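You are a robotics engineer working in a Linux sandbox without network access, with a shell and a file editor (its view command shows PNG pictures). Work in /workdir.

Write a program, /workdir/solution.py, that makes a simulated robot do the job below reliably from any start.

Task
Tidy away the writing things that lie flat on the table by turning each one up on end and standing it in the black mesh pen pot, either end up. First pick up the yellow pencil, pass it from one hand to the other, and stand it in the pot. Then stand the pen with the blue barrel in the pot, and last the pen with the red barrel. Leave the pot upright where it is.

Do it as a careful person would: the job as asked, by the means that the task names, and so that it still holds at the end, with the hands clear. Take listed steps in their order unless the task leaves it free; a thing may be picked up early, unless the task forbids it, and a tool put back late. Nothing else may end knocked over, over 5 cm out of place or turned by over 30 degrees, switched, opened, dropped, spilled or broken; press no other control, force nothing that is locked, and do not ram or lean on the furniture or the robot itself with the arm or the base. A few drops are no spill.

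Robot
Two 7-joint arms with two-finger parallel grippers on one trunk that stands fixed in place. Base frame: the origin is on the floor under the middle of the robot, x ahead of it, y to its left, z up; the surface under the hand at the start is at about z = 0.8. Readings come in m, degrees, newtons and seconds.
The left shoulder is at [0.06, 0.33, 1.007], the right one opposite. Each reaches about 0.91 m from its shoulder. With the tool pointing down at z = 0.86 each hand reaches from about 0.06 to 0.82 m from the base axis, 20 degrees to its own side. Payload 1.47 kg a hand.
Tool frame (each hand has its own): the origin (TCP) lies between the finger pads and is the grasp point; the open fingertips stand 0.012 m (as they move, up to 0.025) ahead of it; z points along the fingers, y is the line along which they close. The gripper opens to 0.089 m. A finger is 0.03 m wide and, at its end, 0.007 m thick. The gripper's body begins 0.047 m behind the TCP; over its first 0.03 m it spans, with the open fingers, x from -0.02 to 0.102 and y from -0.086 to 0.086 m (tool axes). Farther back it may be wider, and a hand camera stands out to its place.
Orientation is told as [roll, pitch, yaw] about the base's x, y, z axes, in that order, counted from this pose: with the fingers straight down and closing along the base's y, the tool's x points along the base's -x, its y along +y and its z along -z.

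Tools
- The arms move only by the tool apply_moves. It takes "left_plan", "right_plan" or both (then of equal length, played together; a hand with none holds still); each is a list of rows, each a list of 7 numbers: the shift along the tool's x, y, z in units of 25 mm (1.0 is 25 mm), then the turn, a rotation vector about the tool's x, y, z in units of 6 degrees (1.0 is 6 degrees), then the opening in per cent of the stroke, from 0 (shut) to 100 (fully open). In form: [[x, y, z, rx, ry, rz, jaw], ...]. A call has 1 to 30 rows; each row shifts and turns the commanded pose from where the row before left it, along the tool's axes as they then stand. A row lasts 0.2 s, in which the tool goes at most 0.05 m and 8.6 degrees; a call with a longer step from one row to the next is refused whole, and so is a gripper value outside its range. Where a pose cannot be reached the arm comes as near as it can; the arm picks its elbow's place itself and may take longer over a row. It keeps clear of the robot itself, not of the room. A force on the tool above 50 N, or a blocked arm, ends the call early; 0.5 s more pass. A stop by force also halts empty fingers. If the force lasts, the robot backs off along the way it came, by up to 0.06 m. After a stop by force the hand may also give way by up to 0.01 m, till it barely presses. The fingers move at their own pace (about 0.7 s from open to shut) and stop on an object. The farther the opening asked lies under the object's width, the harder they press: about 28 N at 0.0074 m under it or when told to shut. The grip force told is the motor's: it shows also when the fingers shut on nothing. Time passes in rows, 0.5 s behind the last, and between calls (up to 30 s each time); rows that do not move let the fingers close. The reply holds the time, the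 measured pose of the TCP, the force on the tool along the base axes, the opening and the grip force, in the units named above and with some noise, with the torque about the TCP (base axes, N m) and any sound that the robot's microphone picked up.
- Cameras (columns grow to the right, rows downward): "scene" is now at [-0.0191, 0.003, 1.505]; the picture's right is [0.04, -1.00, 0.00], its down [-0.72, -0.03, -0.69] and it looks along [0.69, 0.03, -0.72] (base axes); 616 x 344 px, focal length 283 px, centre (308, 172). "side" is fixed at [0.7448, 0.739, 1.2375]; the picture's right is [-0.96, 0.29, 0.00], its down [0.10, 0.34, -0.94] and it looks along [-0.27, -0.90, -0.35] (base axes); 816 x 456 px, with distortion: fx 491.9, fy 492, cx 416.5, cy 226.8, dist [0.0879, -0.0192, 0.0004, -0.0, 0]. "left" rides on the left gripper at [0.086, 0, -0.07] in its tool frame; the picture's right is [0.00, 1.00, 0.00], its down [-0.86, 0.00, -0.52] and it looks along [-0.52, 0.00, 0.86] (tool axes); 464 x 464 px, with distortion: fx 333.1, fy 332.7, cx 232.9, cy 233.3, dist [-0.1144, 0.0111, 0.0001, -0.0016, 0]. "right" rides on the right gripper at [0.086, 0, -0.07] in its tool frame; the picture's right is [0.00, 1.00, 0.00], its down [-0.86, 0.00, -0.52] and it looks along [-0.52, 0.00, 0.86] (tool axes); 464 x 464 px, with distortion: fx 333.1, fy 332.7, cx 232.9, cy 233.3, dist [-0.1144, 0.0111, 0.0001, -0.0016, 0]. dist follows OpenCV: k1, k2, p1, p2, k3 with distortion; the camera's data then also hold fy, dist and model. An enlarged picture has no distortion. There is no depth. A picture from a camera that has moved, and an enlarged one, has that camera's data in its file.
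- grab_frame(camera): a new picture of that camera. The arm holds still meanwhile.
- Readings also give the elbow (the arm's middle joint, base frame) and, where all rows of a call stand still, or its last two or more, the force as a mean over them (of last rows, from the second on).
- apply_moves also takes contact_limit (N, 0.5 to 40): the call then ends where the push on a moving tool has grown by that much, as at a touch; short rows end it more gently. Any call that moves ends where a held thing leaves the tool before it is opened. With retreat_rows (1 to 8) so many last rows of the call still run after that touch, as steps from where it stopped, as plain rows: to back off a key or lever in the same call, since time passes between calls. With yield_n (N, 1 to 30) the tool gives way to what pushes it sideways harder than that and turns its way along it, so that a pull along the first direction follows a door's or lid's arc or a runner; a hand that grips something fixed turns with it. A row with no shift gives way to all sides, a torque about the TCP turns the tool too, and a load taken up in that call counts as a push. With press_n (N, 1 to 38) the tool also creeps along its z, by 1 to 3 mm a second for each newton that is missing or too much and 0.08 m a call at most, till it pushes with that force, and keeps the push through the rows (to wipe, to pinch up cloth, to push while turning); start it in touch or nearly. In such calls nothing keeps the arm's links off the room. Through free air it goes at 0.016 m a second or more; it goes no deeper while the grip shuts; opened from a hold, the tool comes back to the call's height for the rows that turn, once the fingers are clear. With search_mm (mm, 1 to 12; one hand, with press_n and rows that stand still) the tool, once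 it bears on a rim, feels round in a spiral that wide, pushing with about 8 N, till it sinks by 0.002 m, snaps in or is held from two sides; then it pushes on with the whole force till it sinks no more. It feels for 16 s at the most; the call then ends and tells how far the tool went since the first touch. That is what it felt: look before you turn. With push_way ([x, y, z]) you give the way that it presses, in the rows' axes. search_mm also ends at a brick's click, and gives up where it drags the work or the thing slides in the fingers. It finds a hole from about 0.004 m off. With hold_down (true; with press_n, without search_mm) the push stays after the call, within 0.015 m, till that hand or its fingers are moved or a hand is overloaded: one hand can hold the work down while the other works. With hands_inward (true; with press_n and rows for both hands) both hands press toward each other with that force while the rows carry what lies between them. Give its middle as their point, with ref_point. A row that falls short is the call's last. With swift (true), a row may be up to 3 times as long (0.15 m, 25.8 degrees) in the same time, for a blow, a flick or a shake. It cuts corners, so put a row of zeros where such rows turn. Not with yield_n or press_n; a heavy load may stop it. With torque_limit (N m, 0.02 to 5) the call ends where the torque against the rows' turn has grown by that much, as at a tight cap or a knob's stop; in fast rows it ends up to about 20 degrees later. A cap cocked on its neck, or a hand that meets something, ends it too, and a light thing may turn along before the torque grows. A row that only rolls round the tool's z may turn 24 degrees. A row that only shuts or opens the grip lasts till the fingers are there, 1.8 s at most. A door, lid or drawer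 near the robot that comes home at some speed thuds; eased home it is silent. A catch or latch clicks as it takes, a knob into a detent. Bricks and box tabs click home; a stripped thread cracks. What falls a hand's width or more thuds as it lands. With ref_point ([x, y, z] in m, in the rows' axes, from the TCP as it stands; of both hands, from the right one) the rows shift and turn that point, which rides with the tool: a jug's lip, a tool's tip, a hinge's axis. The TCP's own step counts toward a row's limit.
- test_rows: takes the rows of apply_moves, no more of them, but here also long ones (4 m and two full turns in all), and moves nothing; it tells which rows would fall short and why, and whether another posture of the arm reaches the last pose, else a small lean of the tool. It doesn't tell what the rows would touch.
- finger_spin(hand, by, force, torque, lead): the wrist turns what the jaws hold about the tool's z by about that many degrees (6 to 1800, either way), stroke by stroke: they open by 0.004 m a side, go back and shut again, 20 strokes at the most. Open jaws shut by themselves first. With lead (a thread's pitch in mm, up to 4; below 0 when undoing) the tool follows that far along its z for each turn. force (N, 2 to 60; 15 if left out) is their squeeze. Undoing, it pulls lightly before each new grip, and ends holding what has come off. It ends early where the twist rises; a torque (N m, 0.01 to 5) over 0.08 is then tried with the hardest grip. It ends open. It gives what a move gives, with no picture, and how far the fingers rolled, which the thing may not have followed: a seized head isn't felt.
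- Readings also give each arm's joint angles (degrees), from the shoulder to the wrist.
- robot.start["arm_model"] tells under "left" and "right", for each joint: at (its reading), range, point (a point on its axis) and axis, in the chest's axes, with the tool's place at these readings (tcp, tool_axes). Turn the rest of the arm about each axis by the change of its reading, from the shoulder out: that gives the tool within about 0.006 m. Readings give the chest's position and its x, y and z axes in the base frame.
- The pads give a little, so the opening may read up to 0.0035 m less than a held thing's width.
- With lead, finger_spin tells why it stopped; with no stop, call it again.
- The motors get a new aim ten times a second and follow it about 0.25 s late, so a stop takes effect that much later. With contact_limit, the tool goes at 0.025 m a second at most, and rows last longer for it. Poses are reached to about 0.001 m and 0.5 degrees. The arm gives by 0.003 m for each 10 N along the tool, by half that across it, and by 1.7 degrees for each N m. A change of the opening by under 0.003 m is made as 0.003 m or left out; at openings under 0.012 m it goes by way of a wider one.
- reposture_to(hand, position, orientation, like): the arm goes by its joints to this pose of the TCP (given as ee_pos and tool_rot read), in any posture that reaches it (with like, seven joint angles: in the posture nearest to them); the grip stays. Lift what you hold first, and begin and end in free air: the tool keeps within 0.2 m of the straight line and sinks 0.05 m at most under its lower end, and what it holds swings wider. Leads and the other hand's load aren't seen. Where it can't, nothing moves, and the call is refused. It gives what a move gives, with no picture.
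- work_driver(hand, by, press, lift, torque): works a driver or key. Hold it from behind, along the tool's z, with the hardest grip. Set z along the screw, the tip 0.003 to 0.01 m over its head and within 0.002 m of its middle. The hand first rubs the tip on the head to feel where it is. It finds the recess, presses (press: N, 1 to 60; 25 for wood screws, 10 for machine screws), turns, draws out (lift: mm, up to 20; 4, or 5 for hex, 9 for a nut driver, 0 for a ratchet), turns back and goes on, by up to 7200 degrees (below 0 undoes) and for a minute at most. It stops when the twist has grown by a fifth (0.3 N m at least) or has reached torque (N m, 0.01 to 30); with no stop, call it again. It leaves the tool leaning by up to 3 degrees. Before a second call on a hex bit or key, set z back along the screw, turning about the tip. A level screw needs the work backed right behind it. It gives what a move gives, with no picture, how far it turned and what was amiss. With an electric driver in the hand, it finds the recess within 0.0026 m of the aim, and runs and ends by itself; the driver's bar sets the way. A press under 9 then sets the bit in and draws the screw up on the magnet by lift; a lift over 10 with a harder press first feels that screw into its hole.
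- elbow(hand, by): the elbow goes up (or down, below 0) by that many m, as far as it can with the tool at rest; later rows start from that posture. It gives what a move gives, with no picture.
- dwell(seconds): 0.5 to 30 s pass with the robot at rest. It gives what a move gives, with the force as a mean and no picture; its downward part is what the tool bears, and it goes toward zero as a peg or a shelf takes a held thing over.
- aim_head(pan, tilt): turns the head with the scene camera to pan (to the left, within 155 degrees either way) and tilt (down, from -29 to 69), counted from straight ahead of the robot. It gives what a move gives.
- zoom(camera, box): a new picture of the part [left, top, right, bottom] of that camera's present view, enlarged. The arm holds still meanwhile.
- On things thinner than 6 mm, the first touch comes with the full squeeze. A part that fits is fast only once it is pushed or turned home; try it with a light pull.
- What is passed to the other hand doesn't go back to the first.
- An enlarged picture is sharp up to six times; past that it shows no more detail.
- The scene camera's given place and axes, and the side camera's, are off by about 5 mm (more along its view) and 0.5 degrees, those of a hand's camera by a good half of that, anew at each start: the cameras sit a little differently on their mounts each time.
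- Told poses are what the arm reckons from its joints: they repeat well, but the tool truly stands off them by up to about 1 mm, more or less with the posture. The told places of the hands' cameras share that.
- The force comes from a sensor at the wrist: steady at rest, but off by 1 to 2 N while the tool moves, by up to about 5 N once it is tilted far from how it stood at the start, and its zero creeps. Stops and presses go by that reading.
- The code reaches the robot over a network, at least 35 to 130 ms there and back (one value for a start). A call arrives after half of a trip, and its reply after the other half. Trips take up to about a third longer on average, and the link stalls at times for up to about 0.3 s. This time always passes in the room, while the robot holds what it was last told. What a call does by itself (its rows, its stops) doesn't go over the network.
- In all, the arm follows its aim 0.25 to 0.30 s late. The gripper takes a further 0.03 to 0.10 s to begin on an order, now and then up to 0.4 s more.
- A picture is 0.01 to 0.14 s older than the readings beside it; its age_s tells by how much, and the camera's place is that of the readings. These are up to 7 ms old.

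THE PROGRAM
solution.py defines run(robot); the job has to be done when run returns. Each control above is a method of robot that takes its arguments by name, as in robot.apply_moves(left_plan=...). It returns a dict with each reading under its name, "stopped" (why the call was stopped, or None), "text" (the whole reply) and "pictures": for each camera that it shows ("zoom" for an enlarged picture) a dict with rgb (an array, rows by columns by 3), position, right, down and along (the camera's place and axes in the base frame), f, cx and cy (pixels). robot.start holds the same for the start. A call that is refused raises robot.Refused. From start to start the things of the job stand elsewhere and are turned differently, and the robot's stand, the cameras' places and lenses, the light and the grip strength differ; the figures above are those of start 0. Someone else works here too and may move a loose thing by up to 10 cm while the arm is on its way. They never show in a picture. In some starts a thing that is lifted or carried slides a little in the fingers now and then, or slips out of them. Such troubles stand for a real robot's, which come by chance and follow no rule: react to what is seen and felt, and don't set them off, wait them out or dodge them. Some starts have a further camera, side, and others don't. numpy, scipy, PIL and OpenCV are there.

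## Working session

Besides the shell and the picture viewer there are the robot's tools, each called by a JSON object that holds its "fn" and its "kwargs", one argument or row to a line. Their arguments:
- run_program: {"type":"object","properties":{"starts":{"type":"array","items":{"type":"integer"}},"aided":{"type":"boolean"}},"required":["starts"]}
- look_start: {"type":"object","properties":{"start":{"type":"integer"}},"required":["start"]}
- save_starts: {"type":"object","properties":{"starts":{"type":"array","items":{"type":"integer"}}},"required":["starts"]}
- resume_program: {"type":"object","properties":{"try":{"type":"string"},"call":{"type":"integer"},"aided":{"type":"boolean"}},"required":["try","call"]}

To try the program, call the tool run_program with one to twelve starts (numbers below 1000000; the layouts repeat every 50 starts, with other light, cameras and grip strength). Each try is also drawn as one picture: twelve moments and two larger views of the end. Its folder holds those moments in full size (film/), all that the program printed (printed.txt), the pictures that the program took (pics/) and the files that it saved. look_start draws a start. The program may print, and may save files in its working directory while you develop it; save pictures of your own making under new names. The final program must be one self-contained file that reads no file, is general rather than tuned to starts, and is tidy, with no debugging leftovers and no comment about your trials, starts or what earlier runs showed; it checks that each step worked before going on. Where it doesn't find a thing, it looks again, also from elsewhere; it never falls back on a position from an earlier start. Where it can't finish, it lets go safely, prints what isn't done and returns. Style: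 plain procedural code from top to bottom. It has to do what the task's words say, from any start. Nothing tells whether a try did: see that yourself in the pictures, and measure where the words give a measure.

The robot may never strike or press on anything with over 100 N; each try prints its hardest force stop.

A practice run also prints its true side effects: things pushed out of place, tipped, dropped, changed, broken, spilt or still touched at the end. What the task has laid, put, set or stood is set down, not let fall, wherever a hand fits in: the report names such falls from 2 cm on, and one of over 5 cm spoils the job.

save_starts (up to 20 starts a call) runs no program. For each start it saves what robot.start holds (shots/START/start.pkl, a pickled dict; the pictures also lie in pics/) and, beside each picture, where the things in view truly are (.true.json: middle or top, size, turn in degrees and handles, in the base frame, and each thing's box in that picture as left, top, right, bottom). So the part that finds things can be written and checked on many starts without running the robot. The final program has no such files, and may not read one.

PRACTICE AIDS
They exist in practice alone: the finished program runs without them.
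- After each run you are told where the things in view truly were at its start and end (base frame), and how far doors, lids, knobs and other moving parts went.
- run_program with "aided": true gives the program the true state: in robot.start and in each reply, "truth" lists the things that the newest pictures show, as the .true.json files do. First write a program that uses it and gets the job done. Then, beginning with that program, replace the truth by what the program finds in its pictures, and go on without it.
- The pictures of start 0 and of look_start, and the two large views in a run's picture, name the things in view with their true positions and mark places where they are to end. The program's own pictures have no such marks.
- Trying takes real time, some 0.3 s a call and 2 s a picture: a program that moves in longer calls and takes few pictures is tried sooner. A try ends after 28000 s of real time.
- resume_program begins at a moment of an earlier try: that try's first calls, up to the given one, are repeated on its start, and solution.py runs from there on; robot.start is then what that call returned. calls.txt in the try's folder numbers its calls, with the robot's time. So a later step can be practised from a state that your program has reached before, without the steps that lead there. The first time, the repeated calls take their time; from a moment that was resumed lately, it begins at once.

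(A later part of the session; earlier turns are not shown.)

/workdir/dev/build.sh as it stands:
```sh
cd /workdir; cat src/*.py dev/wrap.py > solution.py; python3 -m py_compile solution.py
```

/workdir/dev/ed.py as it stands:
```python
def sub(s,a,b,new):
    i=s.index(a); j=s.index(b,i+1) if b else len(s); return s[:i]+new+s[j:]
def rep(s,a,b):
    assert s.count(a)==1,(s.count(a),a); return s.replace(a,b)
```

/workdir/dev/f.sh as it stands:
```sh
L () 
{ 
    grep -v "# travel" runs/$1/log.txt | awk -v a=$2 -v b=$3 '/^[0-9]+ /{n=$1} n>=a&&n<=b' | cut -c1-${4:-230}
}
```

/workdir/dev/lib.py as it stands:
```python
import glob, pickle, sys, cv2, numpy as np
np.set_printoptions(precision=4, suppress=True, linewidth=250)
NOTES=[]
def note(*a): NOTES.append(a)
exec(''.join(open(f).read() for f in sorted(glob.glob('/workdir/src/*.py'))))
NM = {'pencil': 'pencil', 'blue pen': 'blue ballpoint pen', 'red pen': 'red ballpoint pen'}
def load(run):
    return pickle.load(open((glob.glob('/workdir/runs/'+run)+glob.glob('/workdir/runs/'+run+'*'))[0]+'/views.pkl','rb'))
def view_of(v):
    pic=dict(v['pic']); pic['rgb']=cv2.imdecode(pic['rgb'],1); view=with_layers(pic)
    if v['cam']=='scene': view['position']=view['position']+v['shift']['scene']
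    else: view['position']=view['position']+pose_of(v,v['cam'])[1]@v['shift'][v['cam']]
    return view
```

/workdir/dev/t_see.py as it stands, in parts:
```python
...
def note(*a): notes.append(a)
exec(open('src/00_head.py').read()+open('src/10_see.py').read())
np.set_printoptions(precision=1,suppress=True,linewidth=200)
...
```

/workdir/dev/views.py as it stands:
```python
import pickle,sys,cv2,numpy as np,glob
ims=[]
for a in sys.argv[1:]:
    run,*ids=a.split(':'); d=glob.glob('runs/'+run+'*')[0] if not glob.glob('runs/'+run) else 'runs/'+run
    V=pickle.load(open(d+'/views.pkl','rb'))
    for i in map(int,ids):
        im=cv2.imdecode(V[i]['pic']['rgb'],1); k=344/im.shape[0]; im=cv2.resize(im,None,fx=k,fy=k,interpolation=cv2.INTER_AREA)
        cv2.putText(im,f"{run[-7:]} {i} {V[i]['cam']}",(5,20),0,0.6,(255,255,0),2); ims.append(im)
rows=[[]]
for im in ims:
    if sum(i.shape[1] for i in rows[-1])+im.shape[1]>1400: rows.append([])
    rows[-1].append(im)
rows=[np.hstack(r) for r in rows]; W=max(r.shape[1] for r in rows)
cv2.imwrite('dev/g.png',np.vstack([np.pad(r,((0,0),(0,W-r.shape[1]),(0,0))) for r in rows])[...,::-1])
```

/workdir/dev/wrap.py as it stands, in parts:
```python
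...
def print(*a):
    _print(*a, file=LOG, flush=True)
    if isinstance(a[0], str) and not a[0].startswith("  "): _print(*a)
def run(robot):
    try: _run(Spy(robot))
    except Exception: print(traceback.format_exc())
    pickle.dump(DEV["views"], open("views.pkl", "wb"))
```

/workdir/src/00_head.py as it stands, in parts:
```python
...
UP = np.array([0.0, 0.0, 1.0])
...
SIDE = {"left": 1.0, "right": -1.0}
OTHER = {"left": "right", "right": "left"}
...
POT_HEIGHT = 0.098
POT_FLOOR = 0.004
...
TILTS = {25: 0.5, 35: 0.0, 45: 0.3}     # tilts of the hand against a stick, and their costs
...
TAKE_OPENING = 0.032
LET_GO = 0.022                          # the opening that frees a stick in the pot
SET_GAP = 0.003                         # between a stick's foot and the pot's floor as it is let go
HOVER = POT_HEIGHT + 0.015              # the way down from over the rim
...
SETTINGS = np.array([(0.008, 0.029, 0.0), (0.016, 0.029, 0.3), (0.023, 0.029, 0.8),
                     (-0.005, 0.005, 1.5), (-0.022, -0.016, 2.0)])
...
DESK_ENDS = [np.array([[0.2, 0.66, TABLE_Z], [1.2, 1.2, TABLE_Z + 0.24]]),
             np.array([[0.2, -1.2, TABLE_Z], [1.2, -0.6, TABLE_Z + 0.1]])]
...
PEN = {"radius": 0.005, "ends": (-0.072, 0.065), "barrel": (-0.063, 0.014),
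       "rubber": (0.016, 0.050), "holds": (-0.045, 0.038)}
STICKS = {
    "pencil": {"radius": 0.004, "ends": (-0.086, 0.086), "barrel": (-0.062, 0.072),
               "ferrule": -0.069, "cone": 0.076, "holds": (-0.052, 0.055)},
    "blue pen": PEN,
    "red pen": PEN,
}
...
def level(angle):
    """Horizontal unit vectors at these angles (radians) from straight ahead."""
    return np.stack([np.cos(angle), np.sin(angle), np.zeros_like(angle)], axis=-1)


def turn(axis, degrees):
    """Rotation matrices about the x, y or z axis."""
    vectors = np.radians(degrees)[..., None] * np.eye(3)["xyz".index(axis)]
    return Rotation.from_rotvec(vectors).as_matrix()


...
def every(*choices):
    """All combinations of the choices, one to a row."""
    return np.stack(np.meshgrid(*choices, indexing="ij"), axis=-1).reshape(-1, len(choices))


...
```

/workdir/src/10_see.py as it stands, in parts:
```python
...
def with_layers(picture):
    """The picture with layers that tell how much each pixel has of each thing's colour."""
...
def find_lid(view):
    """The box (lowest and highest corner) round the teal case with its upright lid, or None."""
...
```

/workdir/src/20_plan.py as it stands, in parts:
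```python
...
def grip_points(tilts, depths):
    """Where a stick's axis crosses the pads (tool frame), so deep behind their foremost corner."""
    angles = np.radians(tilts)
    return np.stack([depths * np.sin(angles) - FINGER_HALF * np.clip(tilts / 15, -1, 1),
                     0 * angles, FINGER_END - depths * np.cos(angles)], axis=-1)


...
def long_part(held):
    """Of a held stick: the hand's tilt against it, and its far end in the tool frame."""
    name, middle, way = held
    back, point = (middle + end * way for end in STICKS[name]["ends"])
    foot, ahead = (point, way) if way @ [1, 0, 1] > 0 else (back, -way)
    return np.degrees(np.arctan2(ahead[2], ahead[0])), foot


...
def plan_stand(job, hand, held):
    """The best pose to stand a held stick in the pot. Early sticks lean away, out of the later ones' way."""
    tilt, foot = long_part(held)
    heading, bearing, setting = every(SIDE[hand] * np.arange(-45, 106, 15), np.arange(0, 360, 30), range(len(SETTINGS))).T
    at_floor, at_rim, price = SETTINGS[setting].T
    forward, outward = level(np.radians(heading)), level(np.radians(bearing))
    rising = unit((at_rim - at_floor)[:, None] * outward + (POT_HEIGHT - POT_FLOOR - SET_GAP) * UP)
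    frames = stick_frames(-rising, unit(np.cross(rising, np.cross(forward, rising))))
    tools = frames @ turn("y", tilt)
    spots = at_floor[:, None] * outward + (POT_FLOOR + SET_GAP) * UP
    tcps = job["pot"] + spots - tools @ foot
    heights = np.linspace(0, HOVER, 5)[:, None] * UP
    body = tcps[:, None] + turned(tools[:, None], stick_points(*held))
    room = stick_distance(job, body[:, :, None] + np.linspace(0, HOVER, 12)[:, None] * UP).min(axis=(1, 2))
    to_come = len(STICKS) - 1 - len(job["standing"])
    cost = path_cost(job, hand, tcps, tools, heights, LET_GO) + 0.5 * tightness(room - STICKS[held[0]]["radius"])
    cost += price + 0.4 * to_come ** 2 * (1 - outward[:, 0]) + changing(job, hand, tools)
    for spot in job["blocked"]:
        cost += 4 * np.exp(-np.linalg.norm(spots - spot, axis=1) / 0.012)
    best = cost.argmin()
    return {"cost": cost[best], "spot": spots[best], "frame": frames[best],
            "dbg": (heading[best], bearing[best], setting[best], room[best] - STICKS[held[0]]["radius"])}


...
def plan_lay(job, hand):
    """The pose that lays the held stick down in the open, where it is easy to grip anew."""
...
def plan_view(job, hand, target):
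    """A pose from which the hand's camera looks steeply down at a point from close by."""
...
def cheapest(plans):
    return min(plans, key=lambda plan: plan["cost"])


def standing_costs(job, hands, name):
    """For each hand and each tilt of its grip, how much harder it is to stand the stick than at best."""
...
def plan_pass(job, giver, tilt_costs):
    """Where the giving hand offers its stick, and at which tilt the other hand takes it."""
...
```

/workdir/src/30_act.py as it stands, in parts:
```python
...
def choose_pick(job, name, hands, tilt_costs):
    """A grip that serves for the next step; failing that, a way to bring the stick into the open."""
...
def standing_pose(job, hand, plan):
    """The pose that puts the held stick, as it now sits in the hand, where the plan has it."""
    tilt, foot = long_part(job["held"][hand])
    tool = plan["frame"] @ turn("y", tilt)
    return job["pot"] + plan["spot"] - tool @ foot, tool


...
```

```bash
cd /workdir; python3 dev/brief.py 009; grep -h "# stand " runs/009*/log.txt | cut -c1-80; grep -h "# pot" runs/009*/log.txt | cut -d']' -f2,3 | tr -d '\n'
```

```text
009_start20 |Traceback (most recent call last): |  File "solution.py", line 1142, in run |    try: _run(Spy(robot)) |         ~~~~^^^^^^^^^^^^ |  File "solution.py", line 1077, in run |    put_away(job, name, to_pass=name == "pencil") |    ~~~~~~~~^^^^^^^^^^^^^^^^^^^^^^^^^^^^^^^^^^^^^ |  File "solution.py", line 1047, in put_away |    pick_up(job, name, hands, to_pass) |    ~~~~~~~^^^^^^^^^^^^^^^^^^^^^^^^^^^ |  File "solution.py", line 895, in pick_up |    tilt_costs = standing_costs(job, hands, name) |  File "solution.py", line 620, in standing_costs |    costs[hand][tilt] = TILTS[tilt] + min(plan_stand(job, hand, (name, middle, way))["cost"], 50) |                                          ~~~~~~~~~~^^^^^^^^^^^^^^^^^^^^^^^^^^^^^^^^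 |  File "solution.py", line 504, in plan_stand |    at_floor, at_rim, price = SETTINGS[setting].T |                              ~~~~~~~~^^^^^^^^^ |IndexError: arrays used as indices must be of integer (or boolean) type |
009_start4 |Traceback (most recent call last): |  File "solution.py", line 1142, in run |    try: _run(Spy(robot)) |         ~~~~^^^^^^^^^^^^ |  File "solution.py", line 1077, in run |    put_away(job, name, to_pass=name == "pencil") |    ~~~~~~~~^^^^^^^^^^^^^^^^^^^^^^^^^^^^^^^^^^^^^ |  File "solution.py", line 1047, in put_away |    pick_up(job, name, hands, to_pass) |    ~~~~~~~^^^^^^^^^^^^^^^^^^^^^^^^^^^ |  File "solution.py", line 895, in pick_up |    tilt_costs = standing_costs(job, hands, name) |  File "solution.py", line 620, in standing_costs |    costs[hand][tilt] = TILTS[tilt] + min(plan_stand(job, hand, (name, middle, way))["cost"], 50) |                                          ~~~~~~~~~~^^^^^^^^^^^^^^^^^^^^^^^^^^^^^^^^ |  File "solution.py", line 504, in plan_stand |    at_floor, at_rim, price = SETTINGS[setting].T |                              ~~~~~~~~^^^^^^^^^ |IndexError: arrays used as indices must be of integer (or boolean) type |
009_start8 |Traceback (most recent call last): |  File "solution.py", line 1142, in run |    try: _run(Spy(robot)) |         ~~~~^^^^^^^^^^^^ |  File "solution.py", line 1077, in run |    put_away(job, name, to_pass=name == "pencil") |    ~~~~~~~~^^^^^^^^^^^^^^^^^^^^^^^^^^^^^^^^^^^^^ |  File "solution.py", line 1047, in put_away |    pick_up(job, name, hands, to_pass) |    ~~~~~~~^^^^^^^^^^^^^^^^^^^^^^^^^^^ |  File "solution.py", line 895, in pick_up |    tilt_costs = standing_costs(job, hands, name) |  File "solution.py", line 620, in standing_costs |    costs[hand][tilt] = TILTS[tilt] + min(plan_stand(job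, hand, (name, middle, way))["cost"], 50) |                                          ~~~~~~~~~~^^^^^^^^^^^^^^^^^^^^^^^^^^^^^^^^ |  File "solution.py", line 504, in plan_stand |    at_floor, at_rim, price = SETTINGS[setting].T |                              ~~~~~~~~^^^^^^^^^ |IndexError: arrays used as indices must be of integer (or boolean) type |
009_start9 |Traceback (most recent call last): |  File "solution.py", line 1142, in run |    try: _run(Spy(robot)) |         ~~~~^^^^^^^^^^^^ |  File "solution.py", line 1077, in run |    put_away(job, name, to_pass=name == "pencil") |    ~~~~~~~~^^^^^^^^^^^^^^^^^^^^^^^^^^^^^^^^^^^^^ |  File "solution.py", line 1047, in put_away |    pick_up(job, name, hands, to_pass) |    ~~~~~~~^^^^^^^^^^^^^^^^^^^^^^^^^^^ |  File "solution.py", line 895, in pick_up |    tilt_costs = standing_costs(job, hands, name) |  File "solution.py", line 620, in standing_costs |    costs[hand][tilt] = TILTS[tilt] + min(plan_stand(job, hand, (name, middle, way))["cost"], 50) |                                          ~~~~~~~~~~^^^^^^^^^^^^^^^^^^^^^^^^^^^^^^^^ |  File "solution.py", line 504, in plan_stand |    at_floor, at_rim, price = SETTINGS[setting].T |                              ~~~~~~~~^^^^^^^^^ |IndexError: arrays used as indices must be of integer (or boolean) type |
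 1.008 err [2.5 -5.1] 0.9034 err [1.8 0.3] 0.9273 err [3.9 -5.2] 0.9446 err [8.2 -3.6] 0.8648 err [-0.8 -0.7] 0.9294 err [10.4 -3.7] 1.092 err [-7.6 5.5] 0.9686 err [0.3 -1.7] 0.9649 err [-7.6 5.4] 1.004 err [7.2 -1.2] 0.6472 err [-0.7 -0.9] 0.9618 err [6.8 -1.9]
```

```bash
cd /workdir && sed -i 's/SETTINGS\[setting\].T/SETTINGS[setting.astype(int)].T/' src/20_plan.py && sed -i 's/except Exception: print(traceback.format_exc())/except Exception: print(" ".join(l.strip() for l in traceback.format_exc().splitlines()[-7:] if "^^" not in l))/' dev/wrap.py && cat > dev/t_plan.py <<'EOF'
import sys,json,time; sys.path.insert(0,'dev')
from lib import *
from multiprocessing import Pool
def mkjob(n):
    st=pickle.load(open(f'shots/{n}/start.pkl','rb')); T={}
    for f in glob.glob(f'shots/{n}/pics/*.true.json'):
        j=json.load(open(f)); j=j if isinstance(j,list) else next(v for v in j.values() if isinstance(v,list))
        for t in j: T[t['name']]=t
    job={"now":st,"arms":st["arm_model"],"pot":np.array([*T['pen pot']['centre'][:2],0.8]),"boxes":list(DESK_ENDS),"lying":{},"standing":{},"held":{},"blocked":[]}
    lid=find_lid(with_layers(st['pictures']['scene']))
    for k,dx,dy in (('teal clipboard lid',0.008,-0.021),('teal clipboard latch',-0.003,0.002),('teal clipboard clip',0.013,-0.143),('teal storage clipboard',-0.127,0.004)):
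        if k in T: c=T[k]['centre']; lid=np.array([[c[0]+dx,c[1]+dy-0.18,0.8],[c[0]+dx+0.3,c[1]+dy+0.18,1.077]]); break
    job['boxes'].append(lid)
    for name in STICKS:
        t=T.get(NM[name])
        if t: job['lying'][name]=(np.array(t['centre']),level(np.radians(np.float64(t['yaw']))))
    return job
def one(n):
    try: job=mkjob(n)
    except KeyError: return f'{n} no pot'
    t0=time.time(); out=f"{n} pot {job['pot'][:2]} "
    for name in list(job['lying']):
        tc=standing_costs(job,list(SIDE),name); sc=tc
        if name=='pencil': tc={hand: {tilt: TILTS[tilt] + min(sc[OTHER[hand]].values()) for tilt in TILTS} for hand in SIDE}
        try: p=choose_pick(job,name,list(SIDE),tc)
        except RuntimeError: out+=f'| {name[0]} NONE '; del job['lying'][name]; continue
        out+=f"| {name[0]} {p['kind']}{p['hand'][0]} {p['cost']:.1f} "; del job['lying'][name]
        h=p['hand']; tilt=35
        if p['kind']=='grip':
            tilt=long_part(p['held'])[0]
            if name=='pencil':
                job['held']={h:p['held']}; q=plan_pass(job,h,sc[OTHER[h]]); out+=f"pass {q['cost']:.1f} "; tilt=q['tilt']; h=OTHER[h]
        way=turn('y',-np.float64(tilt))[:,0]; held=(name,grip_points(np.float64(tilt),0.005)-STICKS[name]['holds'][0]*way,way); job['held']={h:held}
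        q=plan_stand(job,h,held); out+=f"st {q['cost']:.1f} {[int(x) for x in q['dbg'][:3]]} "
        tcp,tool=standing_pose(job,h,q); job['standing'][name]=(tcp+tool@held[1],tool@held[2]); plan_lay(job,h); job['held']={}
    v=cheapest([plan_view(job,h,job['pot']+0.07*UP) for h in SIDE])
    return out+f"view {v['cost']:.1f} {time.time()-t0:.0f}s"
if __name__=='__main__':
    for o in Pool(2).imap(one,[int(a) for a in sys.argv[1:]] or range(40)): print(o,flush=True)
EOF
OMP_NUM_THREADS=1 timeout 570 python3 dev/t_plan.py 0 8 11 13 14 20 22 27 29 30 32 33 37 5 16 24 28; bash dev/build.sh
```

```text
0 pot [0.732 0.156] | p gripr 1.1 pass 0.8 st 1.5 [30, 30, 0] | b gripr 2.0 st 6.9 [0, 0, 3] | r gripr 1.0 st 8.3 [-15, 240, 2] view 4.6 7s
8 pot [ 0.722 -0.031] | p gripl 5.3 pass 2.1 st 1.4 [-15, 0, 0] | b raker -1.4 st 7.0 [-30, 330, 3] | r gripr 1.4 st 8.3 [-15, 90, 2] view 4.6 8s
11 pot [0.772 0.073] | p gripl 1.4 pass 1.2 st 2.3 [45, 300, 0] | b gripr 4.7 st 8.7 [-15, 0, 2] | r gripr 1.6 st 7.7 [-15, 330, 3] view 4.8 7s
13 pot [0.795 0.088] | p gripl 2.1 pass 1.8 st 2.5 [45, 300, 0] | b gripl 1.6 st 5.6 [15, 30, 2] | r gripr 1.7 st 8.5 [0, 0, 3] view 4.9 7s
14 pot [0.556 0.039] | p gripl 1.3 pass 1.3 st 1.2 [0, 0, 0] | b raker -0.3 st 6.8 [-60, 90, 4] | r gripr 1.3 st 7.8 [-15, 90, 2] view 4.2 8s
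20 pot [0.593 0.04 ] | p gripl 3.4 pass 1.0 st 1.2 [0, 0, 0] | b rakel -1.6 st 6.8 [60, 270, 4] | r gripl 1.5 st 7.7 [75, 180, 2] view 4.3 8s
22 pot [ 0.703 -0.024] | p rakel -1.8 st 1.6 [15, 0, 0] | b raker -1.3 st 7.0 [-30, 330, 3] | r gripl 1.4 st 8.4 [15, 270, 2] view 4.6 8s
27 pot [0.725 0.107] | p gripl 1.1 pass 1.3 st 1.9 [0, 330, 1] | b raker 2.5 st 5.6 [-15, 330, 3] | r gripl 1.3 st 8.1 [-45, 60, 2] view 4.7 8s
29 pot [0.666 0.103] | p gripr 4.3 pass 0.8 st 1.6 [15, 0, 0] | b rakel 1.2 st 6.8 [60, 270, 4] | r gripl 1.9 st 7.7 [75, 180, 2] view 4.6 8s
30 pot [ 0.632 -0.065] | p gripl 1.0 pass 0.7 st 1.3 [-15, 0, 0] | b shiftr 3.5 st 6.8 [-60, 90, 4] | r gripr 1.7 st 7.7 [-75, 180, 2] view 4.3 8s
32 pot [0.713 0.197] | p gripl 2.4 pass 2.3 st 3.0 [0, 300, 0] | b gripr 4.3 st 7.1 [0, 210, 4] | r gripr 1.3 st 7.8 [15, 120, 2] view 4.7 7s
33 pot [0.713 0.009] | p rakel -2.3 st 1.6 [15, 0, 0] | b gripr 1.0 st 6.6 [-15, 0, 3] | r gripr 1.0 st 8.0 [-15, 90, 2] view 4.7 8s
37 pot [0.66  0.046] | p gripl 1.0 pass 0.5 st 1.3 [0, 0, 0] | b raker 0.9 st 7.0 [-30, 330, 3] | r gripr 1.0 st 8.0 [-15, 240, 2] view 4.4 8s
5 pot [0.696 0.028] | p gripl 4.0 pass 2.4 st 2.0 [0, 30, 1] | b gripr 2.0 st 5.5 [0, 30, 3] | r gripl 1.3 st 8.3 [15, 270, 2] view 4.7 7s
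16 pot [0.66 0.05] | p gripl 2.0 pass 0.6 st 1.3 [0, 0, 0] | b gripr 1.1 st 6.5 [0, 0, 3] | r gripl 1.0 st 8.0 [15, 270, 2] view 4.6 7s
24 pot [0.488 0.03 ] | p gripl 1.0 pass 1.3 st 1.2 [0, 0, 0] | b gripl 2.6 st 6.8 [60, 270, 4] | r gripl 1.2 st 7.7 [75, 180, 2] view 4.1 7s
28 pot [0.619 0.021] | p gripr 1.3 pass 0.7 st 1.2 [0, 0, 0] | b gripr 1.4 st 6.6 [-15, 0, 3] | r gripl 1.3 st 8.0 [15, 270, 2] view 4.4 7s
```

```bash
cd /workdir && python3 - <<'EOF'
import sys; sys.path.insert(0,'dev')
from ed import *
s=open('src/00_head.py').read()
s=rep(s,'"holds": (-0.045, 0.038)','"holds": (-0.050, 0.041)')
s=rep(s,"SET_GAP = 0.003                         # between","SET_GAPS = (0.003, 0.009)               # between")
s=rep(s,"LET_GO = 0.022","LET_GO = 0.020")
open('src/00_head.py','w').write(s)
s=open('src/20_plan.py').read()
s=rep(s,"heading, bearing, setting = every(SIDE[hand] * np.arange(-45, 106, 15), np.arange(0, 360, 30), range(len(SETTINGS))).T","heading, bearing, setting, gap = every(SIDE[hand] * np.arange(-45, 91, 15), np.arange(0, 360, 30),\n                                           range(len(SETTINGS)), SET_GAPS).T")
s=rep(s,"(POT_HEIGHT - POT_FLOOR - SET_GAP) * UP","(POT_HEIGHT - POT_FLOOR) * UP")
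s=rep(s,"(POT_FLOOR + SET_GAP) * UP","(POT_FLOOR + gap)[:, None] * UP")
s=rep(s,"cost += price + 0.4","cost += price + 200 * (gap - SET_GAPS[0]) + 0.4")
s=rep(s,"setting[best], room[best]","setting[best], 1000 * gap[best], room[best]")
open('src/20_plan.py','w').write(s)
EOF
sed -i "s/q\['dbg'\]\[:3\]/q['dbg'][:4]/" dev/t_plan.py
OMP_NUM_THREADS=1 timeout 570 python3 dev/t_plan.py 0 8 11 13 14 32; bash dev/build.sh
```

```text
0 pot [0.732 0.156] | p gripr 1.1 pass 0.9 st 1.4 [30, 30, 0, 3] | b gripr 2.7 st 6.6 [0, 0, 3, 3] | r gripr 1.3 st 6.8 [-15, 240, 2, 9] view 4.6 12s
8 pot [ 0.722 -0.031] | p gripl 5.3 pass 2.1 st 1.3 [-15, 0, 0, 3] | b raker -1.4 st 6.4 [-15, 0, 3, 3] | r gripr 1.4 st 6.4 [-15, 90, 2, 9] view 4.6 13s
11 pot [0.772 0.073] | p gripl 1.5 pass 1.3 st 2.4 [45, 300, 0, 3] | b gripr 4.6 st 7.6 [-15, 330, 3, 3] | r gripr 1.6 st 6.6 [-15, 240, 2, 9] view 4.8 12s
13 pot [0.795 0.088] | p gripl 2.1 pass 1.9 st 2.6 [45, 300, 0, 3] | b gripl 1.6 st 4.7 [15, 30, 2, 3] | r gripr 1.5 st 6.3 [0, 180, 2, 9] view 4.9 12s
14 pot [0.556 0.039] | p gripl 1.3 pass 1.3 st 1.2 [0, 0, 0, 3] | b raker -0.3 st 6.1 [-60, 90, 4, 3] | r gripr 1.1 st 6.0 [-30, 150, 2, 9] view 4.2 13s
32 pot [0.713 0.197] | p gripl 2.4 pass 2.4 st 3.1 [0, 300, 0, 3] | b gripr 3.6 st 7.4 [0, 210, 4, 3] | r gripr 1.2 st 6.0 [0, 180, 2, 9] view 4.7 12s
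```

{"fn": "run_program", "kwargs": {
  "starts": [4,8,9,20],
  "aided": true
}}

```text
start 4: the program ran to its end; ended at 310 s after 155 calls; force stops 0; side effects: none; picture: runs/010_start4/film.png
truly, at the start (base frame, m): pencil middle [0.781, 0.243, 0.804], turned 163.0 degrees; pen pot middle [0.715, -0.059, 0.849], turned 58.0 degrees; blue ballpoint pen middle [0.683, -0.165, 0.805], turned 5.0 degrees; red ballpoint pen middle [0.534, -0.154, 0.805], turned 92.0 degrees; screen cloth middle [0.442, 0.74, 0.801], its own corners [[0.362, 0.815, 0.801], [0.369, 0.67, 0.801], [0.514, 0.67, 0.801], [0.507, 0.814, 0.801]], 100% lying open; lab request pad middle [0.581, 0.565, 0.805], turned -84.0 degrees; ink pad lid middle [0.694, 0.755, 0.814], turned to -0.0 degrees (shut 0.0, open 115.0); ink pad middle [0.696, 0.755, 0.805], turned -90.0 degrees; rubber stamp middle [0.786, 0.635, 0.839], turned -82.0 degrees; red pen button middle [0.537, -0.224, 0.805], slid to -0.0 (shut 0.0, open 0.005); left top drawer middle [0.544, 0.602, 0.653], slid to 0.0 (shut 0.0, open 0.42)
truly, at the end (base frame, m): pencil middle [0.745, -0.061, 0.887], turned 175.0 degrees; pen pot middle [0.715, -0.059, 0.849], turned 58.0 degrees; blue ballpoint pen middle [0.71, -0.058, 0.858], turned 37.0 degrees; red ballpoint pen middle [0.728, -0.085, 0.869], turned 114.0 degrees; visit form middle [0.495, -0.492, 0.8], its own corners [[0.359, -0.379, 0.8], [0.352, -0.595, 0.801], [0.631, -0.605, 0.8], [0.638, -0.389, 0.8]], 100% lying open; lab request pad middle [0.581, 0.565, 0.805], turned -84.0 degrees; screen cloth middle [0.442, 0.74, 0.801], its own corners [[0.362, 0.815, 0.801], [0.369, 0.67, 0.801], [0.514, 0.67, 0.801], [0.507, 0.814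, 0.801]], 100% lying open; lined note sheet middle [0.49, -0.752, 0.8], its own corners [[0.345, -0.652, 0.801], [0.356, -0.867, 0.8], [0.635, -0.853, 0.8], [0.624, -0.637, 0.8]], 100% lying open
truly, parts that move: ink pad lid turns from 0 (shut) to 115 (open) degrees: -0 at the start, -0 to -0 on the way, -0 at the end; red pen button slides from 0 (shut) to 5 (open) mm: -0 at the start, -0 to -0 on the way, -0 at the end; left top drawer slides from 0 (shut) to 420 (open) mm: 0 at the start, 0 to 0 on the way, 0 at the end; teal clipboard latch turns from 0 (shut) to 30 (open) degrees: -0 at the start, -0 to -0 on the way, -0 at the end; teal clipboard lid turns from 0 (shut) to 110 (open) degrees: 91.1 at the start, 91.1 to 91.1 on the way, 91.1 at the end; teal clipboard clip turns from 0 (shut) to 50 (open) degrees: -0 at the start, -0 to -0 on the way, -0 at the end; blue pen button slides from 0 (shut) to 5 (open) mm: -0 at the start, -0 to -0 on the way, -0 at the end; teal clipboard pen flap turns from 0 (shut) to 91 (open) degrees: -0 at the start, -0 to -0 on the way, -0 at the end
All three stand in the pot.

start 8: the program ran to its end; ended at 175 s after 92 calls; force stops 0; side effects: none; picture: runs/010_start8/film.png
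truly, at the start (base frame, m): pencil middle [0.671, 0.302, 0.804], turned 175.0 degrees; pen pot middle [0.722, -0.031, 0.849], turned 56.0 degrees; blue ballpoint pen middle [0.83, -0.17, 0.805], turned 92.0 degrees; red ballpoint pen middle [0.622, -0.093, 0.805], turned -108.0 degrees; screen cloth middle [0.492, 0.79, 0.801], its own corners [[0.412, 0.865, 0.801], [0.419, 0.72, 0.801], [0.564, 0.72, 0.801], [0.557, 0.864, 0.801]], 100% lying open; lab request pad middle [0.611, 0.615, 0.805], turned -84.0 degrees
truly, at the end (base frame, m): pencil middle [0.737, -0.033, 0.874], turned 175.0 degrees; pen pot middle [0.722, -0.031, 0.849], turned 56.0 degrees; blue ballpoint pen middle [0.836, -0.172, 0.805], turned 91.0 degrees; red ballpoint pen middle [0.622, -0.093, 0.805], turned -108.0 degrees; visit form middle [0.545, -0.442, 0.8], its own corners [[0.409, -0.329, 0.8], [0.402, -0.545, 0.801], [0.681, -0.555, 0.8], [0.688, -0.339, 0.8]], 100% lying open; lab request pad middle [0.611, 0.615, 0.805], turned -84.0 degrees; lined note sheet middle [0.54, -0.702, 0.8], its own corners [[0.395, -0.602, 0.801], [0.406, -0.817, 0.8], [0.685, -0.803, 0.8], [0.674, -0.587, 0.8]], 100% lying open
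truly, parts that move: teal clipboard latch turns from 0 (shut) to 30 (open) degrees: -0 at the start, -0 to -0 on the way, -0 at the end; teal clipboard lid turns from 0 (shut) to 110 (open) degrees: 91.1 at the start, 91.1 to 91.1 on the way, 91.1 at the end; red pen button slides from 0 (shut) to 5 (open) mm: -0 at the start, -0 to -0 on the way, -0 at the end; teal clipboard clip turns from 0 (shut) to 50 (open) degrees: -0 at the start, -0 to -0 on the way, -0 at the end; blue pen button slides from 0 (shut) to 5 (open) mm: -0 at the start, -0 to -0 on the way, -0 at the end; black pen button slides from 0 (shut) to 5 (open) mm: -0 at the start, -0 to -0 on the way, -0 at the end; teal clipboard pen flap turns from 0 (shut) to 91 (open) degrees: -0 at the start, -0 to -0 on the way, -0 at the end; left top drawer slides from 0 (shut) to 420 (open) mm: 0 at the start, 0 to 0 on the way, 0 at the end
Cannot go on: the blue pen lies where no hand can get at it.
Not in the pot: blue pen, red pen

start 9: the program ran to its end; ended at 498 s after 247 calls; force stops 0; side effects: none; picture: runs/010_start9/film.png
truly, at the start (base frame, m): pencil middle [0.709, 0.237, 0.804], turned -107.0 degrees; pen pot middle [0.758, 0.022, 0.849], turned -39.0 degrees; blue ballpoint pen middle [0.621, -0.118, 0.805], turned 98.0 degrees; red ballpoint pen middle [0.581, -0.01, 0.805], turned -173.0 degrees
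truly, at the end (base frame, m): pencil middle [0.739, 0.023, 0.876], turned 162.0 degrees; pen pot middle [0.757, 0.024, 0.849], turned -36.0 degrees; blue ballpoint pen middle [0.761, 0.022, 0.858], turned 101.0 degrees; red ballpoint pen middle [0.782, 0.04, 0.878], turned 28.0 degrees; visit form middle [0.495, -0.442, 0.8], its own corners [[0.359, -0.329, 0.8], [0.352, -0.545, 0.801], [0.631, -0.555, 0.8], [0.638, -0.339, 0.8]], 100% lying open; lab request pad middle [0.53, 0.615, 0.805], turned -84.0 degrees; lined note sheet middle [0.49, -0.702, 0.8], its own corners [[0.345, -0.602, 0.801], [0.356, -0.817, 0.8], [0.635, -0.803, 0.8], [0.624, -0.587, 0.8]], 100% lying open
truly, parts that move: teal clipboard clip turns from 0 (shut) to 50 (open) degrees: -0 at the start, -0 to -0 on the way, -0 at the end; teal clipboard lid turns from 0 (shut) to 110 (open) degrees: 91.1 at the start, 91 to 91.1 on the way, 91 at the end; teal clipboard latch turns from 0 (shut) to 30 (open) degrees: -0 at the start, -0 to -0 on the way, -0 at the end; blue pen button slides from 0 (shut) to 5 (open) mm: -0 at the start, -0 to -0 on the way, -0 at the end; black pen button slides from 0 (shut) to 5 (open) mm: -0 at the start, -0 to -0 on the way, -0 at the end; teal clipboard pen flap turns from 0 (shut) to 91 (open) degrees: -0 at the start, -0 to -0 on the way, -0 at the end; red pen button slides from 0 (shut) to 5 (open) mm: -0 at the start, -0 to -0 on the way, -0 at the end; right top drawer slides from 0 (shut) to 420 (open) mm: 0 at the start, 0 to 0 on the way, 0 at the end
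The pencil slipped out of the right hand.
The pencil slipped out of the right hand.
The pencil slipped out of the right hand.
The pencil slipped out of the right hand.
All three stand in the pot.

start 20: the program ran to its end; ended at 353 s after 172 calls; force stops 0; side effects: none; picture: runs/010_start20/film.png
truly, at the start (base frame, m): pencil middle [0.481, 0.355, 0.804], turned -27.0 degrees; pen pot middle [0.593, 0.04, 0.849], turned 16.0 degrees; blue ballpoint pen middle [0.715, -0.111, 0.805], turned -89.0 degrees; red ballpoint pen middle [0.484, -0.102, 0.805], turned -139.0 degrees; red pen button middle [0.535, -0.055, 0.805], slid to -0.0 (shut 0.0, open 0.005); teal clipboard latch middle [0.776, -0.048, 1.063], turned to -0.0 degrees (shut 0.0, open 30.0); teal clipboard lid middle [0.765, -0.025, 0.941], turned to 91.1 degrees (shut 0.0, open 110.0)
truly, at the end (base frame, m): pencil middle [0.622, 0.049, 0.888], turned 26.0 degrees; pen pot middle [0.593, 0.04, 0.849], turned 16.0 degrees; blue ballpoint pen middle [0.611, 0.03, 0.874], turned -23.0 degrees; red ballpoint pen middle [0.577, 0.065, 0.878], turned 128.0 degrees; visit form middle [0.445, -0.442, 0.8], its own corners [[0.309, -0.329, 0.8], [0.302, -0.545, 0.801], [0.581, -0.555, 0.8], [0.588, -0.339, 0.8]], 100% lying open; lab request pad middle [0.482, 0.615, 0.805], turned -84.0 degrees; lined note sheet middle [0.44, -0.702, 0.8], its own corners [[0.295, -0.602, 0.801], [0.306, -0.817, 0.8], [0.585, -0.803, 0.8], [0.574, -0.587, 0.8]], 100% lying open
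truly, parts that move: red pen button slides from 0 (shut) to 5 (open) mm: -0 at the start, -0 to -0 on the way, -0 at the end; teal clipboard latch turns from 0 (shut) to 30 (open) degrees: -0 at the start, -0 to -0 on the way, -0 at the end; teal clipboard lid turns from 0 (shut) to 110 (open) degrees: 91.1 at the start, 91.1 to 91.1 on the way, 91.1 at the end; teal clipboard clip turns from 0 (shut) to 50 (open) degrees: -0 at the start, -0 to -0 on the way, -0 at the end; blue pen button slides from 0 (shut) to 5 (open) mm: -0 at the start, -0 to -0 on the way, -0 at the end; left top drawer slides from 0 (shut) to 420 (open) mm: 0 at the start, 0 to 0 on the way, 0 at the end; left middle drawer slides from 0 (shut) to 420 (open) mm: 0 at the start, 0 to 0 on the way, 0 at the end; teal clipboard pen flap turns from 0 (shut) to 91 (open) degrees: -0 at the start, -0 to -0 on the way, -0 at the end
All three stand in the pot.
```

```bash
cd /workdir; python3 dev/brief.py 010; grep -h "# pot" runs/010*/log.txt | cut -d']' -f2,3 | tr -d '\n'
```

```text
010_start20 P:gripL3 P:gripL2 P:gripL2 pass1 st1 st0 rel4 B:rakeL-1 B:rakeL-3 B:rakeL-3 B:rakeL-1 B:rakeL-1 B:rakeL-3 B:rakeL-3 B:rakeL-1 B:rakeL-3 B:rakeL-3 MOVED:bluebal B:gripR2 B:gripR1 st6 st5 rel16 R:gripL1 R:gripL0 st7 st6 rel21 |All three stand in the pot.
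010_start4 P:gripL3 P:gripL2 MOVED:pencil[0. P:gripL1 P:gripL1 P:gripL1 P:gripL1 pass2 st1 LAY P:gripR0 P:gripR0 st2 st1 st1 rel5 B:gripL2 B:gripL1 st7 st6 rel4 R:gripR1 R:gripR0 st5 st4 rel6 |All three stand in the pot.
010_start8 P:gripL5 P:gripL4 pass2 st1 st0 rel7 B:rakeR11 B:rakeR9 B:rakeR13 B:rakeR11 B:rakeR14 B:rakeR11 B:gripLinf |Cannot go on: the blue pen lies where no hand can get at it. |Not in the pot: blue pen, red pen
010_start9 P:gripL1 P:gripL0 pass1 st3 STOP40:lay_down>travel:the held thing left the tool |The pencil slipped out of the right hand. P:gripR1 P:gripR0 P:gripR0 st2 st1 STOP65:lay_down>travel:the held thing left the tool [ |The pencil slipped out of the right hand. P:gripR1 P:gripR0 st3 LAY P:gripR1 P:gripR0 P:gripR0 P:gripR0 P:gripR0 st3 st2 LAY P:gripR1 P:gripR0 P:gripR0 st3 STOP158:stand_in_pot>bring_over_pot>travel:the held thing left the tool |The pencil slipped out of the right hand. P:gripR1 P:gripR0 st2 st1 STOP180:lay_down>travel:the held thing left the tool [ |The pencil slipped out of the right hand. B:gripR1 B:gripR0 st7 st6 rel12 R:gripL2 R:gripL1 st6 st6 rel19 |All three stand in the pot.
 1.008 err [2.3 -5.1] 0.9124 err [0.7 -0.5] 0.9277 err [3.9 -5.1] 0.4316 err [0.3 -0.9] 0.7276 err [1.2 -0.8] 0.7183 err [-0 -0.5] 0.4454 err [-1.1 -1.1] 0.3843 err [-1.9 -2.3] 0.6828 err [-0 -1.8] 0.5573 err [-0.4 -1.9] 0.6276 err [-1.5 -2.8] 0.6316 err [0.9 -1.4] 0.9445 err [8.2 -3.6] 0.8836 err [-1 -0.7] 0.929 err [10.4 -3.6] 0.3472 err [0.1 0] 0.6626 err [-1 0.2] 0.2439 err [-1.9 -1.5] 0.2587 err [-1.6 -1.5] 0.7229 err [-1.1 0.4] 0.7527 err [-1.1 -0.7] 0.3416 err [1 -1.7] 0.2679 err [12.5 5] 0.6195 err [-0.1 -0.6] 0.356 err [-1.7 -0.7] 0.7344 err [0.1 -0.9] 0.6275 err [-0.9 -1.2] 1.089 err [-7.6 5.5] 0.9617 err [0.1 -2.2] 0.9625 err [-7.6 5.3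] 0.3945 err [0.9 -0.5] 0.74 err [1.4 0.4] 0.7909 err [0.2 -2.3] 1.002 err [7.2 -1] 0.642 err [-0.5 -0.8] 0.9604 err [7.1 -1.8] 0.4373 err [0.1 -0.6] 0.4675 err [0.8 -0.5] 0.2023 err [67.4 33.3] 0.225 err [0.1 -2.6] 0.404 err [0.4 1.4] 0.2809 err [-0.2 -0.1] 0.554 err [1 -0.9] 0.2458 err [0.7 0.1] 0.2637 err [0.8 -0.2] 0.456 err [0.2 -0.7] 0.4789 err [0.7 -0.6] 0.2258 err [-0.4 -0.8] 0.2261 err [0 -2.6] 0.3948 err [0.5 1.1] 0.5691 err [-1.2 0.4] 0.5135 err [-3.7 2.2] 0.4206 err [0.1 -0.6] 0.4388 err [-1.4 -1.1] 0.6474 err [1.4 1.3] 0.5247 err [-0.5 -0.4]
```

```bash
cd /workdir && . dev/f.sh; L 010_start9 35 41 200; L 010_start9 60 66 200;  L 010_start9 156 159 200; L 010_start9 175 183 200; echo; L 010_start8 52 70 200 | grep -v "zoom scene"
```

```text
35 66.2 l 14 pass_over>park>travel [0.3822, 0.5003, 1.1506] w 0.032 F [-0.1, -0.1, 0.0] q [16, -25, -32, 106, -13, 95, -105]   
36 zoom right view 13 stand_in_pot>bring_over_pot
  # held pencil full 1 ends [-0.003 -0.0055] swing -1.25 slide -0.003 skew 0 misfit 0 
  # hold right tilt 46.4 mid [27.9 0 51.6] elev -1.7 TRUE mid [28.7 -1.6 52.7] tilt 2 z [0.874, 0.882]
  # stand 2.979 (-15 300 0 3 0.0992) 
37 72.0 r 22 stand_in_pot>bring_over_pot>travel [0.7629, -0.0109, 1.0612] w 0.0072 F [0.3, -0.2, 1.2] q [49, 46, -39, 57, 12, 52, -138] inhand [28 1 51]  
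38 zoom right view 14 stand_in_pot>bring_over_pot
  # pot [0.7581 0.0214] 0.4373 err [0.1 -0.6]
  # held pencil full 0.8646 ends [0.0275 0.0015] swing 0 slide 0.0015 skew 0.01 misfit 0.0106 
  # hold right tilt 46.4 mid [27.9 0 51.6] elev -77.5 TRUE mid [27.7 1.1 51.4] tilt 79 z [0.919, 1.089]
39 zoom right view 15 stand_in_pot>bring_over_pot
  # held pencil full 0.8558 ends [0.0275 0.002] swing 0 slide 0.002 skew 0.01 misfit 0.0103 
  # hold right tilt 46.4 mid [27.9 0 51.6] elev -77.5 TRUE mid [28.5 0.8 50.9] tilt 79 z [0.919, 1.089]
40 77.4 r 22 lay_down>travel [0.5586, -0.2988, 0.8701] w 0.0 F [-1.0, 0.3, -1.0] q [15, 42, -37, 87, 50, 102, -153] inhand [-9 -2 87] stopped in row 22 (right hand): the held thing left the tool 
The pencil slipped out of the right hand.
41 84.1 r 29 look_into_pot>close_view>travel [0.6911, -0.0026, 1.0452] w 0.0888 F [0.0, -0.1, 0.8] q [72, 42, -64, 79, 45, 53, -15]   
60 zoom right view 23 stand_in_pot>bring_over_pot
  # pot [0.8254 0.0553] 0.2023 err [67.4 33.3]
61 zoom right view 24 stand_in_pot>bring_over_pot
  # held pencil full 0.8138 ends [0.001 0.0005] swing -0.25 slide 0.0005 skew -0.02 misfit 0.0001 
  # hold right tilt 35.2 mid [31.8 1.1 53.2] elev 78.8 TRUE mid [31.9 0.5 52.8] tilt 81 z [0.921, 1.091]
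  # stand 1.46 (-0 60 0 3 0.1035) 
62 126.8 r 4 stand_in_pot>bring_over_pot>travel [0.7529, 0.0521, 1.063] w 0.0064 F [0.2, -0.1, 1.5] q [56, 48, -38, 59, -9, 43, -143] inhand [32 1 53]  
63 zoom right view 25 stand_in_pot>bring_over_pot
  # pot [0.7581 0.0194] 0.225 err [0.1 -2.6]
64 134.0 r 30 lay_down>travel [0.5357, -0.0517, 1.1005] w 0.0064 F [0.6, -0.1, 0.9] q [100, 34, -80, 85, 5, 79, -9] inhand [32 -0 55]  
65 138.3 r 28 lay_down>travel [0.481, -0.1422, 1.0973] w 0.0 F [-0.1, 0.9, 0.9] q [95, 58, -103, 83, 22, 104, 85] inhand [-129 -2 268] stopped in row 20 (right hand): the held thing left the tool [('h
The pencil slipped out of the right hand.
66 141.8 r 13 look_into_pot>close_view>travel [0.6921, 0.0453, 1.0452] w 0.0888 F [0.4, -0.1, 1.1] q [63, 60, -70, 46, 35, 75, 42]   
156 297.7 r 5 pick_up>shift [0.5581, -0.2959, 0.8892] w 0.0076 F [-0.6, 0.1, -1.4] q [26, 34, -44, 94, 45, 92, -150] inhand [31 -1 52]  
157 zoom right view 63 stand_in_pot>bring_over_pot
  # held pencil full 0.9984 ends [-0.001 -0.0015] swing -0.25 slide -0.001 skew 0.005 misfit 0.0001 
  # hold right tilt 35.2 mid [28.9 0.2 51.2] elev -0.1 TRUE mid [30.6 -1.1 52.4] tilt 1 z [0.86, 0.868]
  # stand 2.58 (-30 300 0 3 0.1002) 
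158 300.1 r 22 stand_in_pot>bring_over_pot>travel [0.5641, -0.279, 0.9565] w 0.0 F [-0.6, 0.3, -0.9] q [30, 30, -47, 88, 40, 97, -143] inhand [-43 -6 152] stopped in row 4 (right hand): the held thing
The pencil slipped out of the right hand.
159 306.0 r 25 look_into_pot>close_view>travel [0.6912, -0.0031, 1.0449] w 0.0884 F [0.1, 0.0, 0.7] q [72, 43, -66, 79, 47, 54, -16]   
175 341.0 r 29 stand_in_pot>bring_over_pot>travel [0.7537, 0.0542, 1.0614] w 0.0076 F [0.5, -0.2, 1.8] q [57, 49, -40, 59, -8, 43, -143] inhand [32 1 52]  
176 zoom right view 70 stand_in_pot>bring_over_pot
  # pot [0.7576 0.0212] 0.2258 err [-0.4 -0.8]
177 zoom right view 71 stand_in_pot>bring_over_pot
  # held pencil full 0.7062 ends [0 0] swing 0 slide 0 skew -0.015 misfit 0 
  # hold right tilt 35.0 mid [31.9 0.8 53] elev 78.4 TRUE mid [32.2 1.7 52.8] tilt 78 z [0.919, 1.088]
  # stand 1.467 (-0 60 0 3 0.1035) 
178 343.6 r 4 stand_in_pot>bring_over_pot>travel [0.7539, 0.0547, 1.0622] w 0.0076 F [0.4, 0.0, 1.5] q [57, 49, -40, 58, -8, 44, -143] inhand [32 0 52]  
179 zoom right view 72 stand_in_pot>bring_over_pot
  # pot [0.758 0.0194] 0.2261 err [0 -2.6]
180 346.0 r 30 lay_down>travel [0.6682, 0.0529, 1.0985] w 0.0 F [0.5, -0.1, 1.6] q [76, 33, -49, 80, -16, 42, -136] inhand [116 25 204] stopped in row 6 (right hand): the held thing left the tool [('h
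The pencil slipped out of the right hand.
181 352.9 r 30 look_into_pot>close_view>travel [0.6915, 0.0456, 1.0457] w 0.0888 F [0.3, 0.1, 1.2] q [63, 58, -67, 46, 32, 74, 43]   
182 353.7 r 1 look_into_pot>close_view>travel [0.6916, 0.0459, 1.0452] w 0.0888 F [0.2, 0.0, 1.2] q [63, 58, -67, 46, 32, 74, 43]   
183 zoom right view 73 look_into_pot>close_view

52 zoom right view 19 put_away>pick_up
  # lying blue pen [0.8297 -0.1732 1.573] 0.7128 err [-0.3 -3.2 -1.9]
  # pick blue pen right rake 8.75 (-1 0 45 0 0.05) 
53 108.0 r 3 pick_up [0.7935, -0.1734, 0.8624] w 0.0 F [-0.1, -1.2, 0.8] q [54, 60, -51, 87, 78, 16, 56]   
54 110.4 r 9 pick_up>feel_down [0.8207, -0.1733, 0.8375] w 0.0 F [0.3, -1.1, 0.6] q [49, 66, -49, 78, 77, 17, 60]   
55 112.7 r 9 pick_up>feel_down [0.83, -0.1739, 0.8287] w 0.0 F [0.5, -1.0, 1.9] q [48, 68, -49, 75, 76, 17, 62]  stopped in row 9 (right hand): TOUCH 
  # touch [-0.0041 -0.0007 0.0061] 
56 114.1 r 4 pick_up>shift [0.7696, -0.1744, 0.8876] w 0.0 F [0.5, -0.9, 0.2] q [58, 53, -52, 94, 76, 15, 56]   
  # lying red pen [0.6257 -0.0924 4.425] 0.544 err [3.7 0.6 1.6]
  # lying red pen [0.6254 -0.0922 4.409] 0.5676 err [3.4 0.8 0.6]
  # lying red pen [0.6257 -0.0924 4.423] 0.5181 err [3.7 0.6 1.4]
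  # lying red pen [0.6249 -0.0918 4.466] 0.4482 err [2.9 1.2 3.9]
63 122.8 r 22 table_views>park>travel [0.3793, -0.4985, 1.151] w 0.0 F [0.0, 0.1, 0.3] q [94, 30, -140, 106, 19, 97, 28]   
  # lying blue pen [0.8365 -0.172 1.606] 0.8336 err [1.5 -0 1]
  # lying red pen [0.6255 -0.0926 4.408] 0.8827 err [3.5 0.4 0.6]
  # pick blue pen right rake 13.33 (-1 0 45 0 0.05) 
65 132.4 r 22 pick_up>travel [0.7797, -0.1724, 0.8829] w 0.0 F [0.5, -0.9, 0.5] q [56, 55, -52, 91, 78, 17, 53]   
66 zoom right view 27 put_away>pick_up
  # lying blue pen [0.8352 -0.1745 1.551] 0.7405 err [0.2 -2.5 -2.1]
  # pick blue pen right rake 10.85 (-1 0 45 0 0.05) 
67 134.5 r 3 pick_up [0.7998, -0.1732, 0.8621] w 0.0 F [0.3, -0.8, 0.3] q [54, 61, -51, 85, 77, 16, 60]   
68 136.9 r 9 pick_up>feel_down [0.8251, -0.1746, 0.8372] w 0.0 F [0.5, -0.9, 0.6] q [49, 67, -50, 77, 75, 17, 63]   
69 139.2 r 10 pick_up>feel_down [0.8336, -0.1743, 0.831] w 0.0 F [-0.2, -0.3, 2.5] q [48, 69, -50, 74, 74, 18, 65]  stopped in row 9 (right hand): TOUCH 
  # touch [-0.006 0.0003 0.0084] 
70 140.6 r 4 pick_up>shift [0.7725, -0.174, 0.8893] w 0.0 F [0.4, -0.8, 0.3] q [59, 54, -53, 93, 74, 15, 60]   
```

```bash
cd /workdir && . dev/f.sh; grep -B1 "# pot" runs/010_start4/log.txt | grep -v "^--" | paste - - | cut -c1-120 | grep -v scene; python3 dev/views.py 010_start9:14:23:25:72 010_start4:19:20:21:22;  L 010_start20 52 120 200 | grep -E "touch|pick |stopped" | cut -c1-160
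```

```text
12 zoom right view 6 survey>close_view	  # pot [0.714 -0.0597] 0.8836 err [-1 -0.7]
62 zoom right view 20 stand_in_pot>bring_over_pot	  # pot [0.7151 -0.059] 0.3472 err [0.1 0]
87 zoom right view 28 stand_in_pot>bring_over_pot	  # pot [0.7131 -0.0605] 0.2439 err [-1.9 -1.5]
90 zoom right view 30 stand_in_pot>bring_over_pot	  # pot [0.7134 -0.0605] 0.2587 err [-1.6 -1.5]
94 zoom right view 31 put_away>stand_in_pot	  # pot [0.7139 -0.0586] 0.7229 err [-1.1 0.4]
118 zoom left view 38 stand_in_pot>bring_over_pot	  # pot [0.716 -0.0607] 0.3416 err [1 -1.7]
122 zoom left view 39 put_away>stand_in_pot	  # pot [0.7275 -0.054] 0.2679 err [12.5 5]
144 zoom right view 46 stand_in_pot>bring_over_pot	  # pot [0.7133 -0.0597] 0.356 err [-1.7 -0.7]
148 zoom right view 47 put_away>stand_in_pot	  # pot [0.7151 -0.0599] 0.7344 err [0.1 -0.9]
  # pick blue pen left rake -1.348 (1 0 45 0.045 0.08) 
  # pick blue pen left rake -2.743 (1 0 45 0 0.08) 
  # pick blue pen left rake -2.757 (1 0 45 0 0.08) 
61 122.2 l 10 pick_up>feel_down [0.7145, -0.1093, 0.8312] w 0.0 F [0.5, -0.3, 2.3] q [29, 57, 16, 67, -72, 39, -2]  stopped in row 9 (left hand): TOUCH 
  # touch [-0.0055 -0 0.0086] 
  # pick blue pen left rake -1.344 (1 0 45 0.045 0.08) 
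  # pick blue pen left rake -1.344 (1 0 45 0.045 0.08) 
  # pick blue pen left rake -2.849 (1 0 45 0 0.08) 
  # pick blue pen left rake -2.714 (1 0 45 0 0.08) 
91 183.0 l 9 pick_up>feel_down [0.7156, -0.1095, 0.8309] w 0.0 F [0.6, -0.5, 0.3] q [31, 57, 12, 67, -69, 36, -3]  stopped in row 8 (left hand): TOUCH 
  # touch [-0.0044 0 0.0083] 
  # pick blue pen left rake -1.361 (1 0 45 0.045 0.08) 
  # pick blue pen left rake -2.614 (1 0 45 0 0.08) 
  # pick blue pen left rake -2.818 (1 0 45 0 0.08) 
109 221.0 l 15 pick_up>feel_down [0.7231, -0.1093, 0.8212] w 0.0 F [0.4, -0.5, 0.3] q [33, 59, 9, 64, -66, 36, -4]  stopped in row 11 (left hand): TOUCH 
  # touch [0.0033 0 -0.0014] 
  # pick blue pen right grip 1.693 (-1 35 0 0 0.018) 
```

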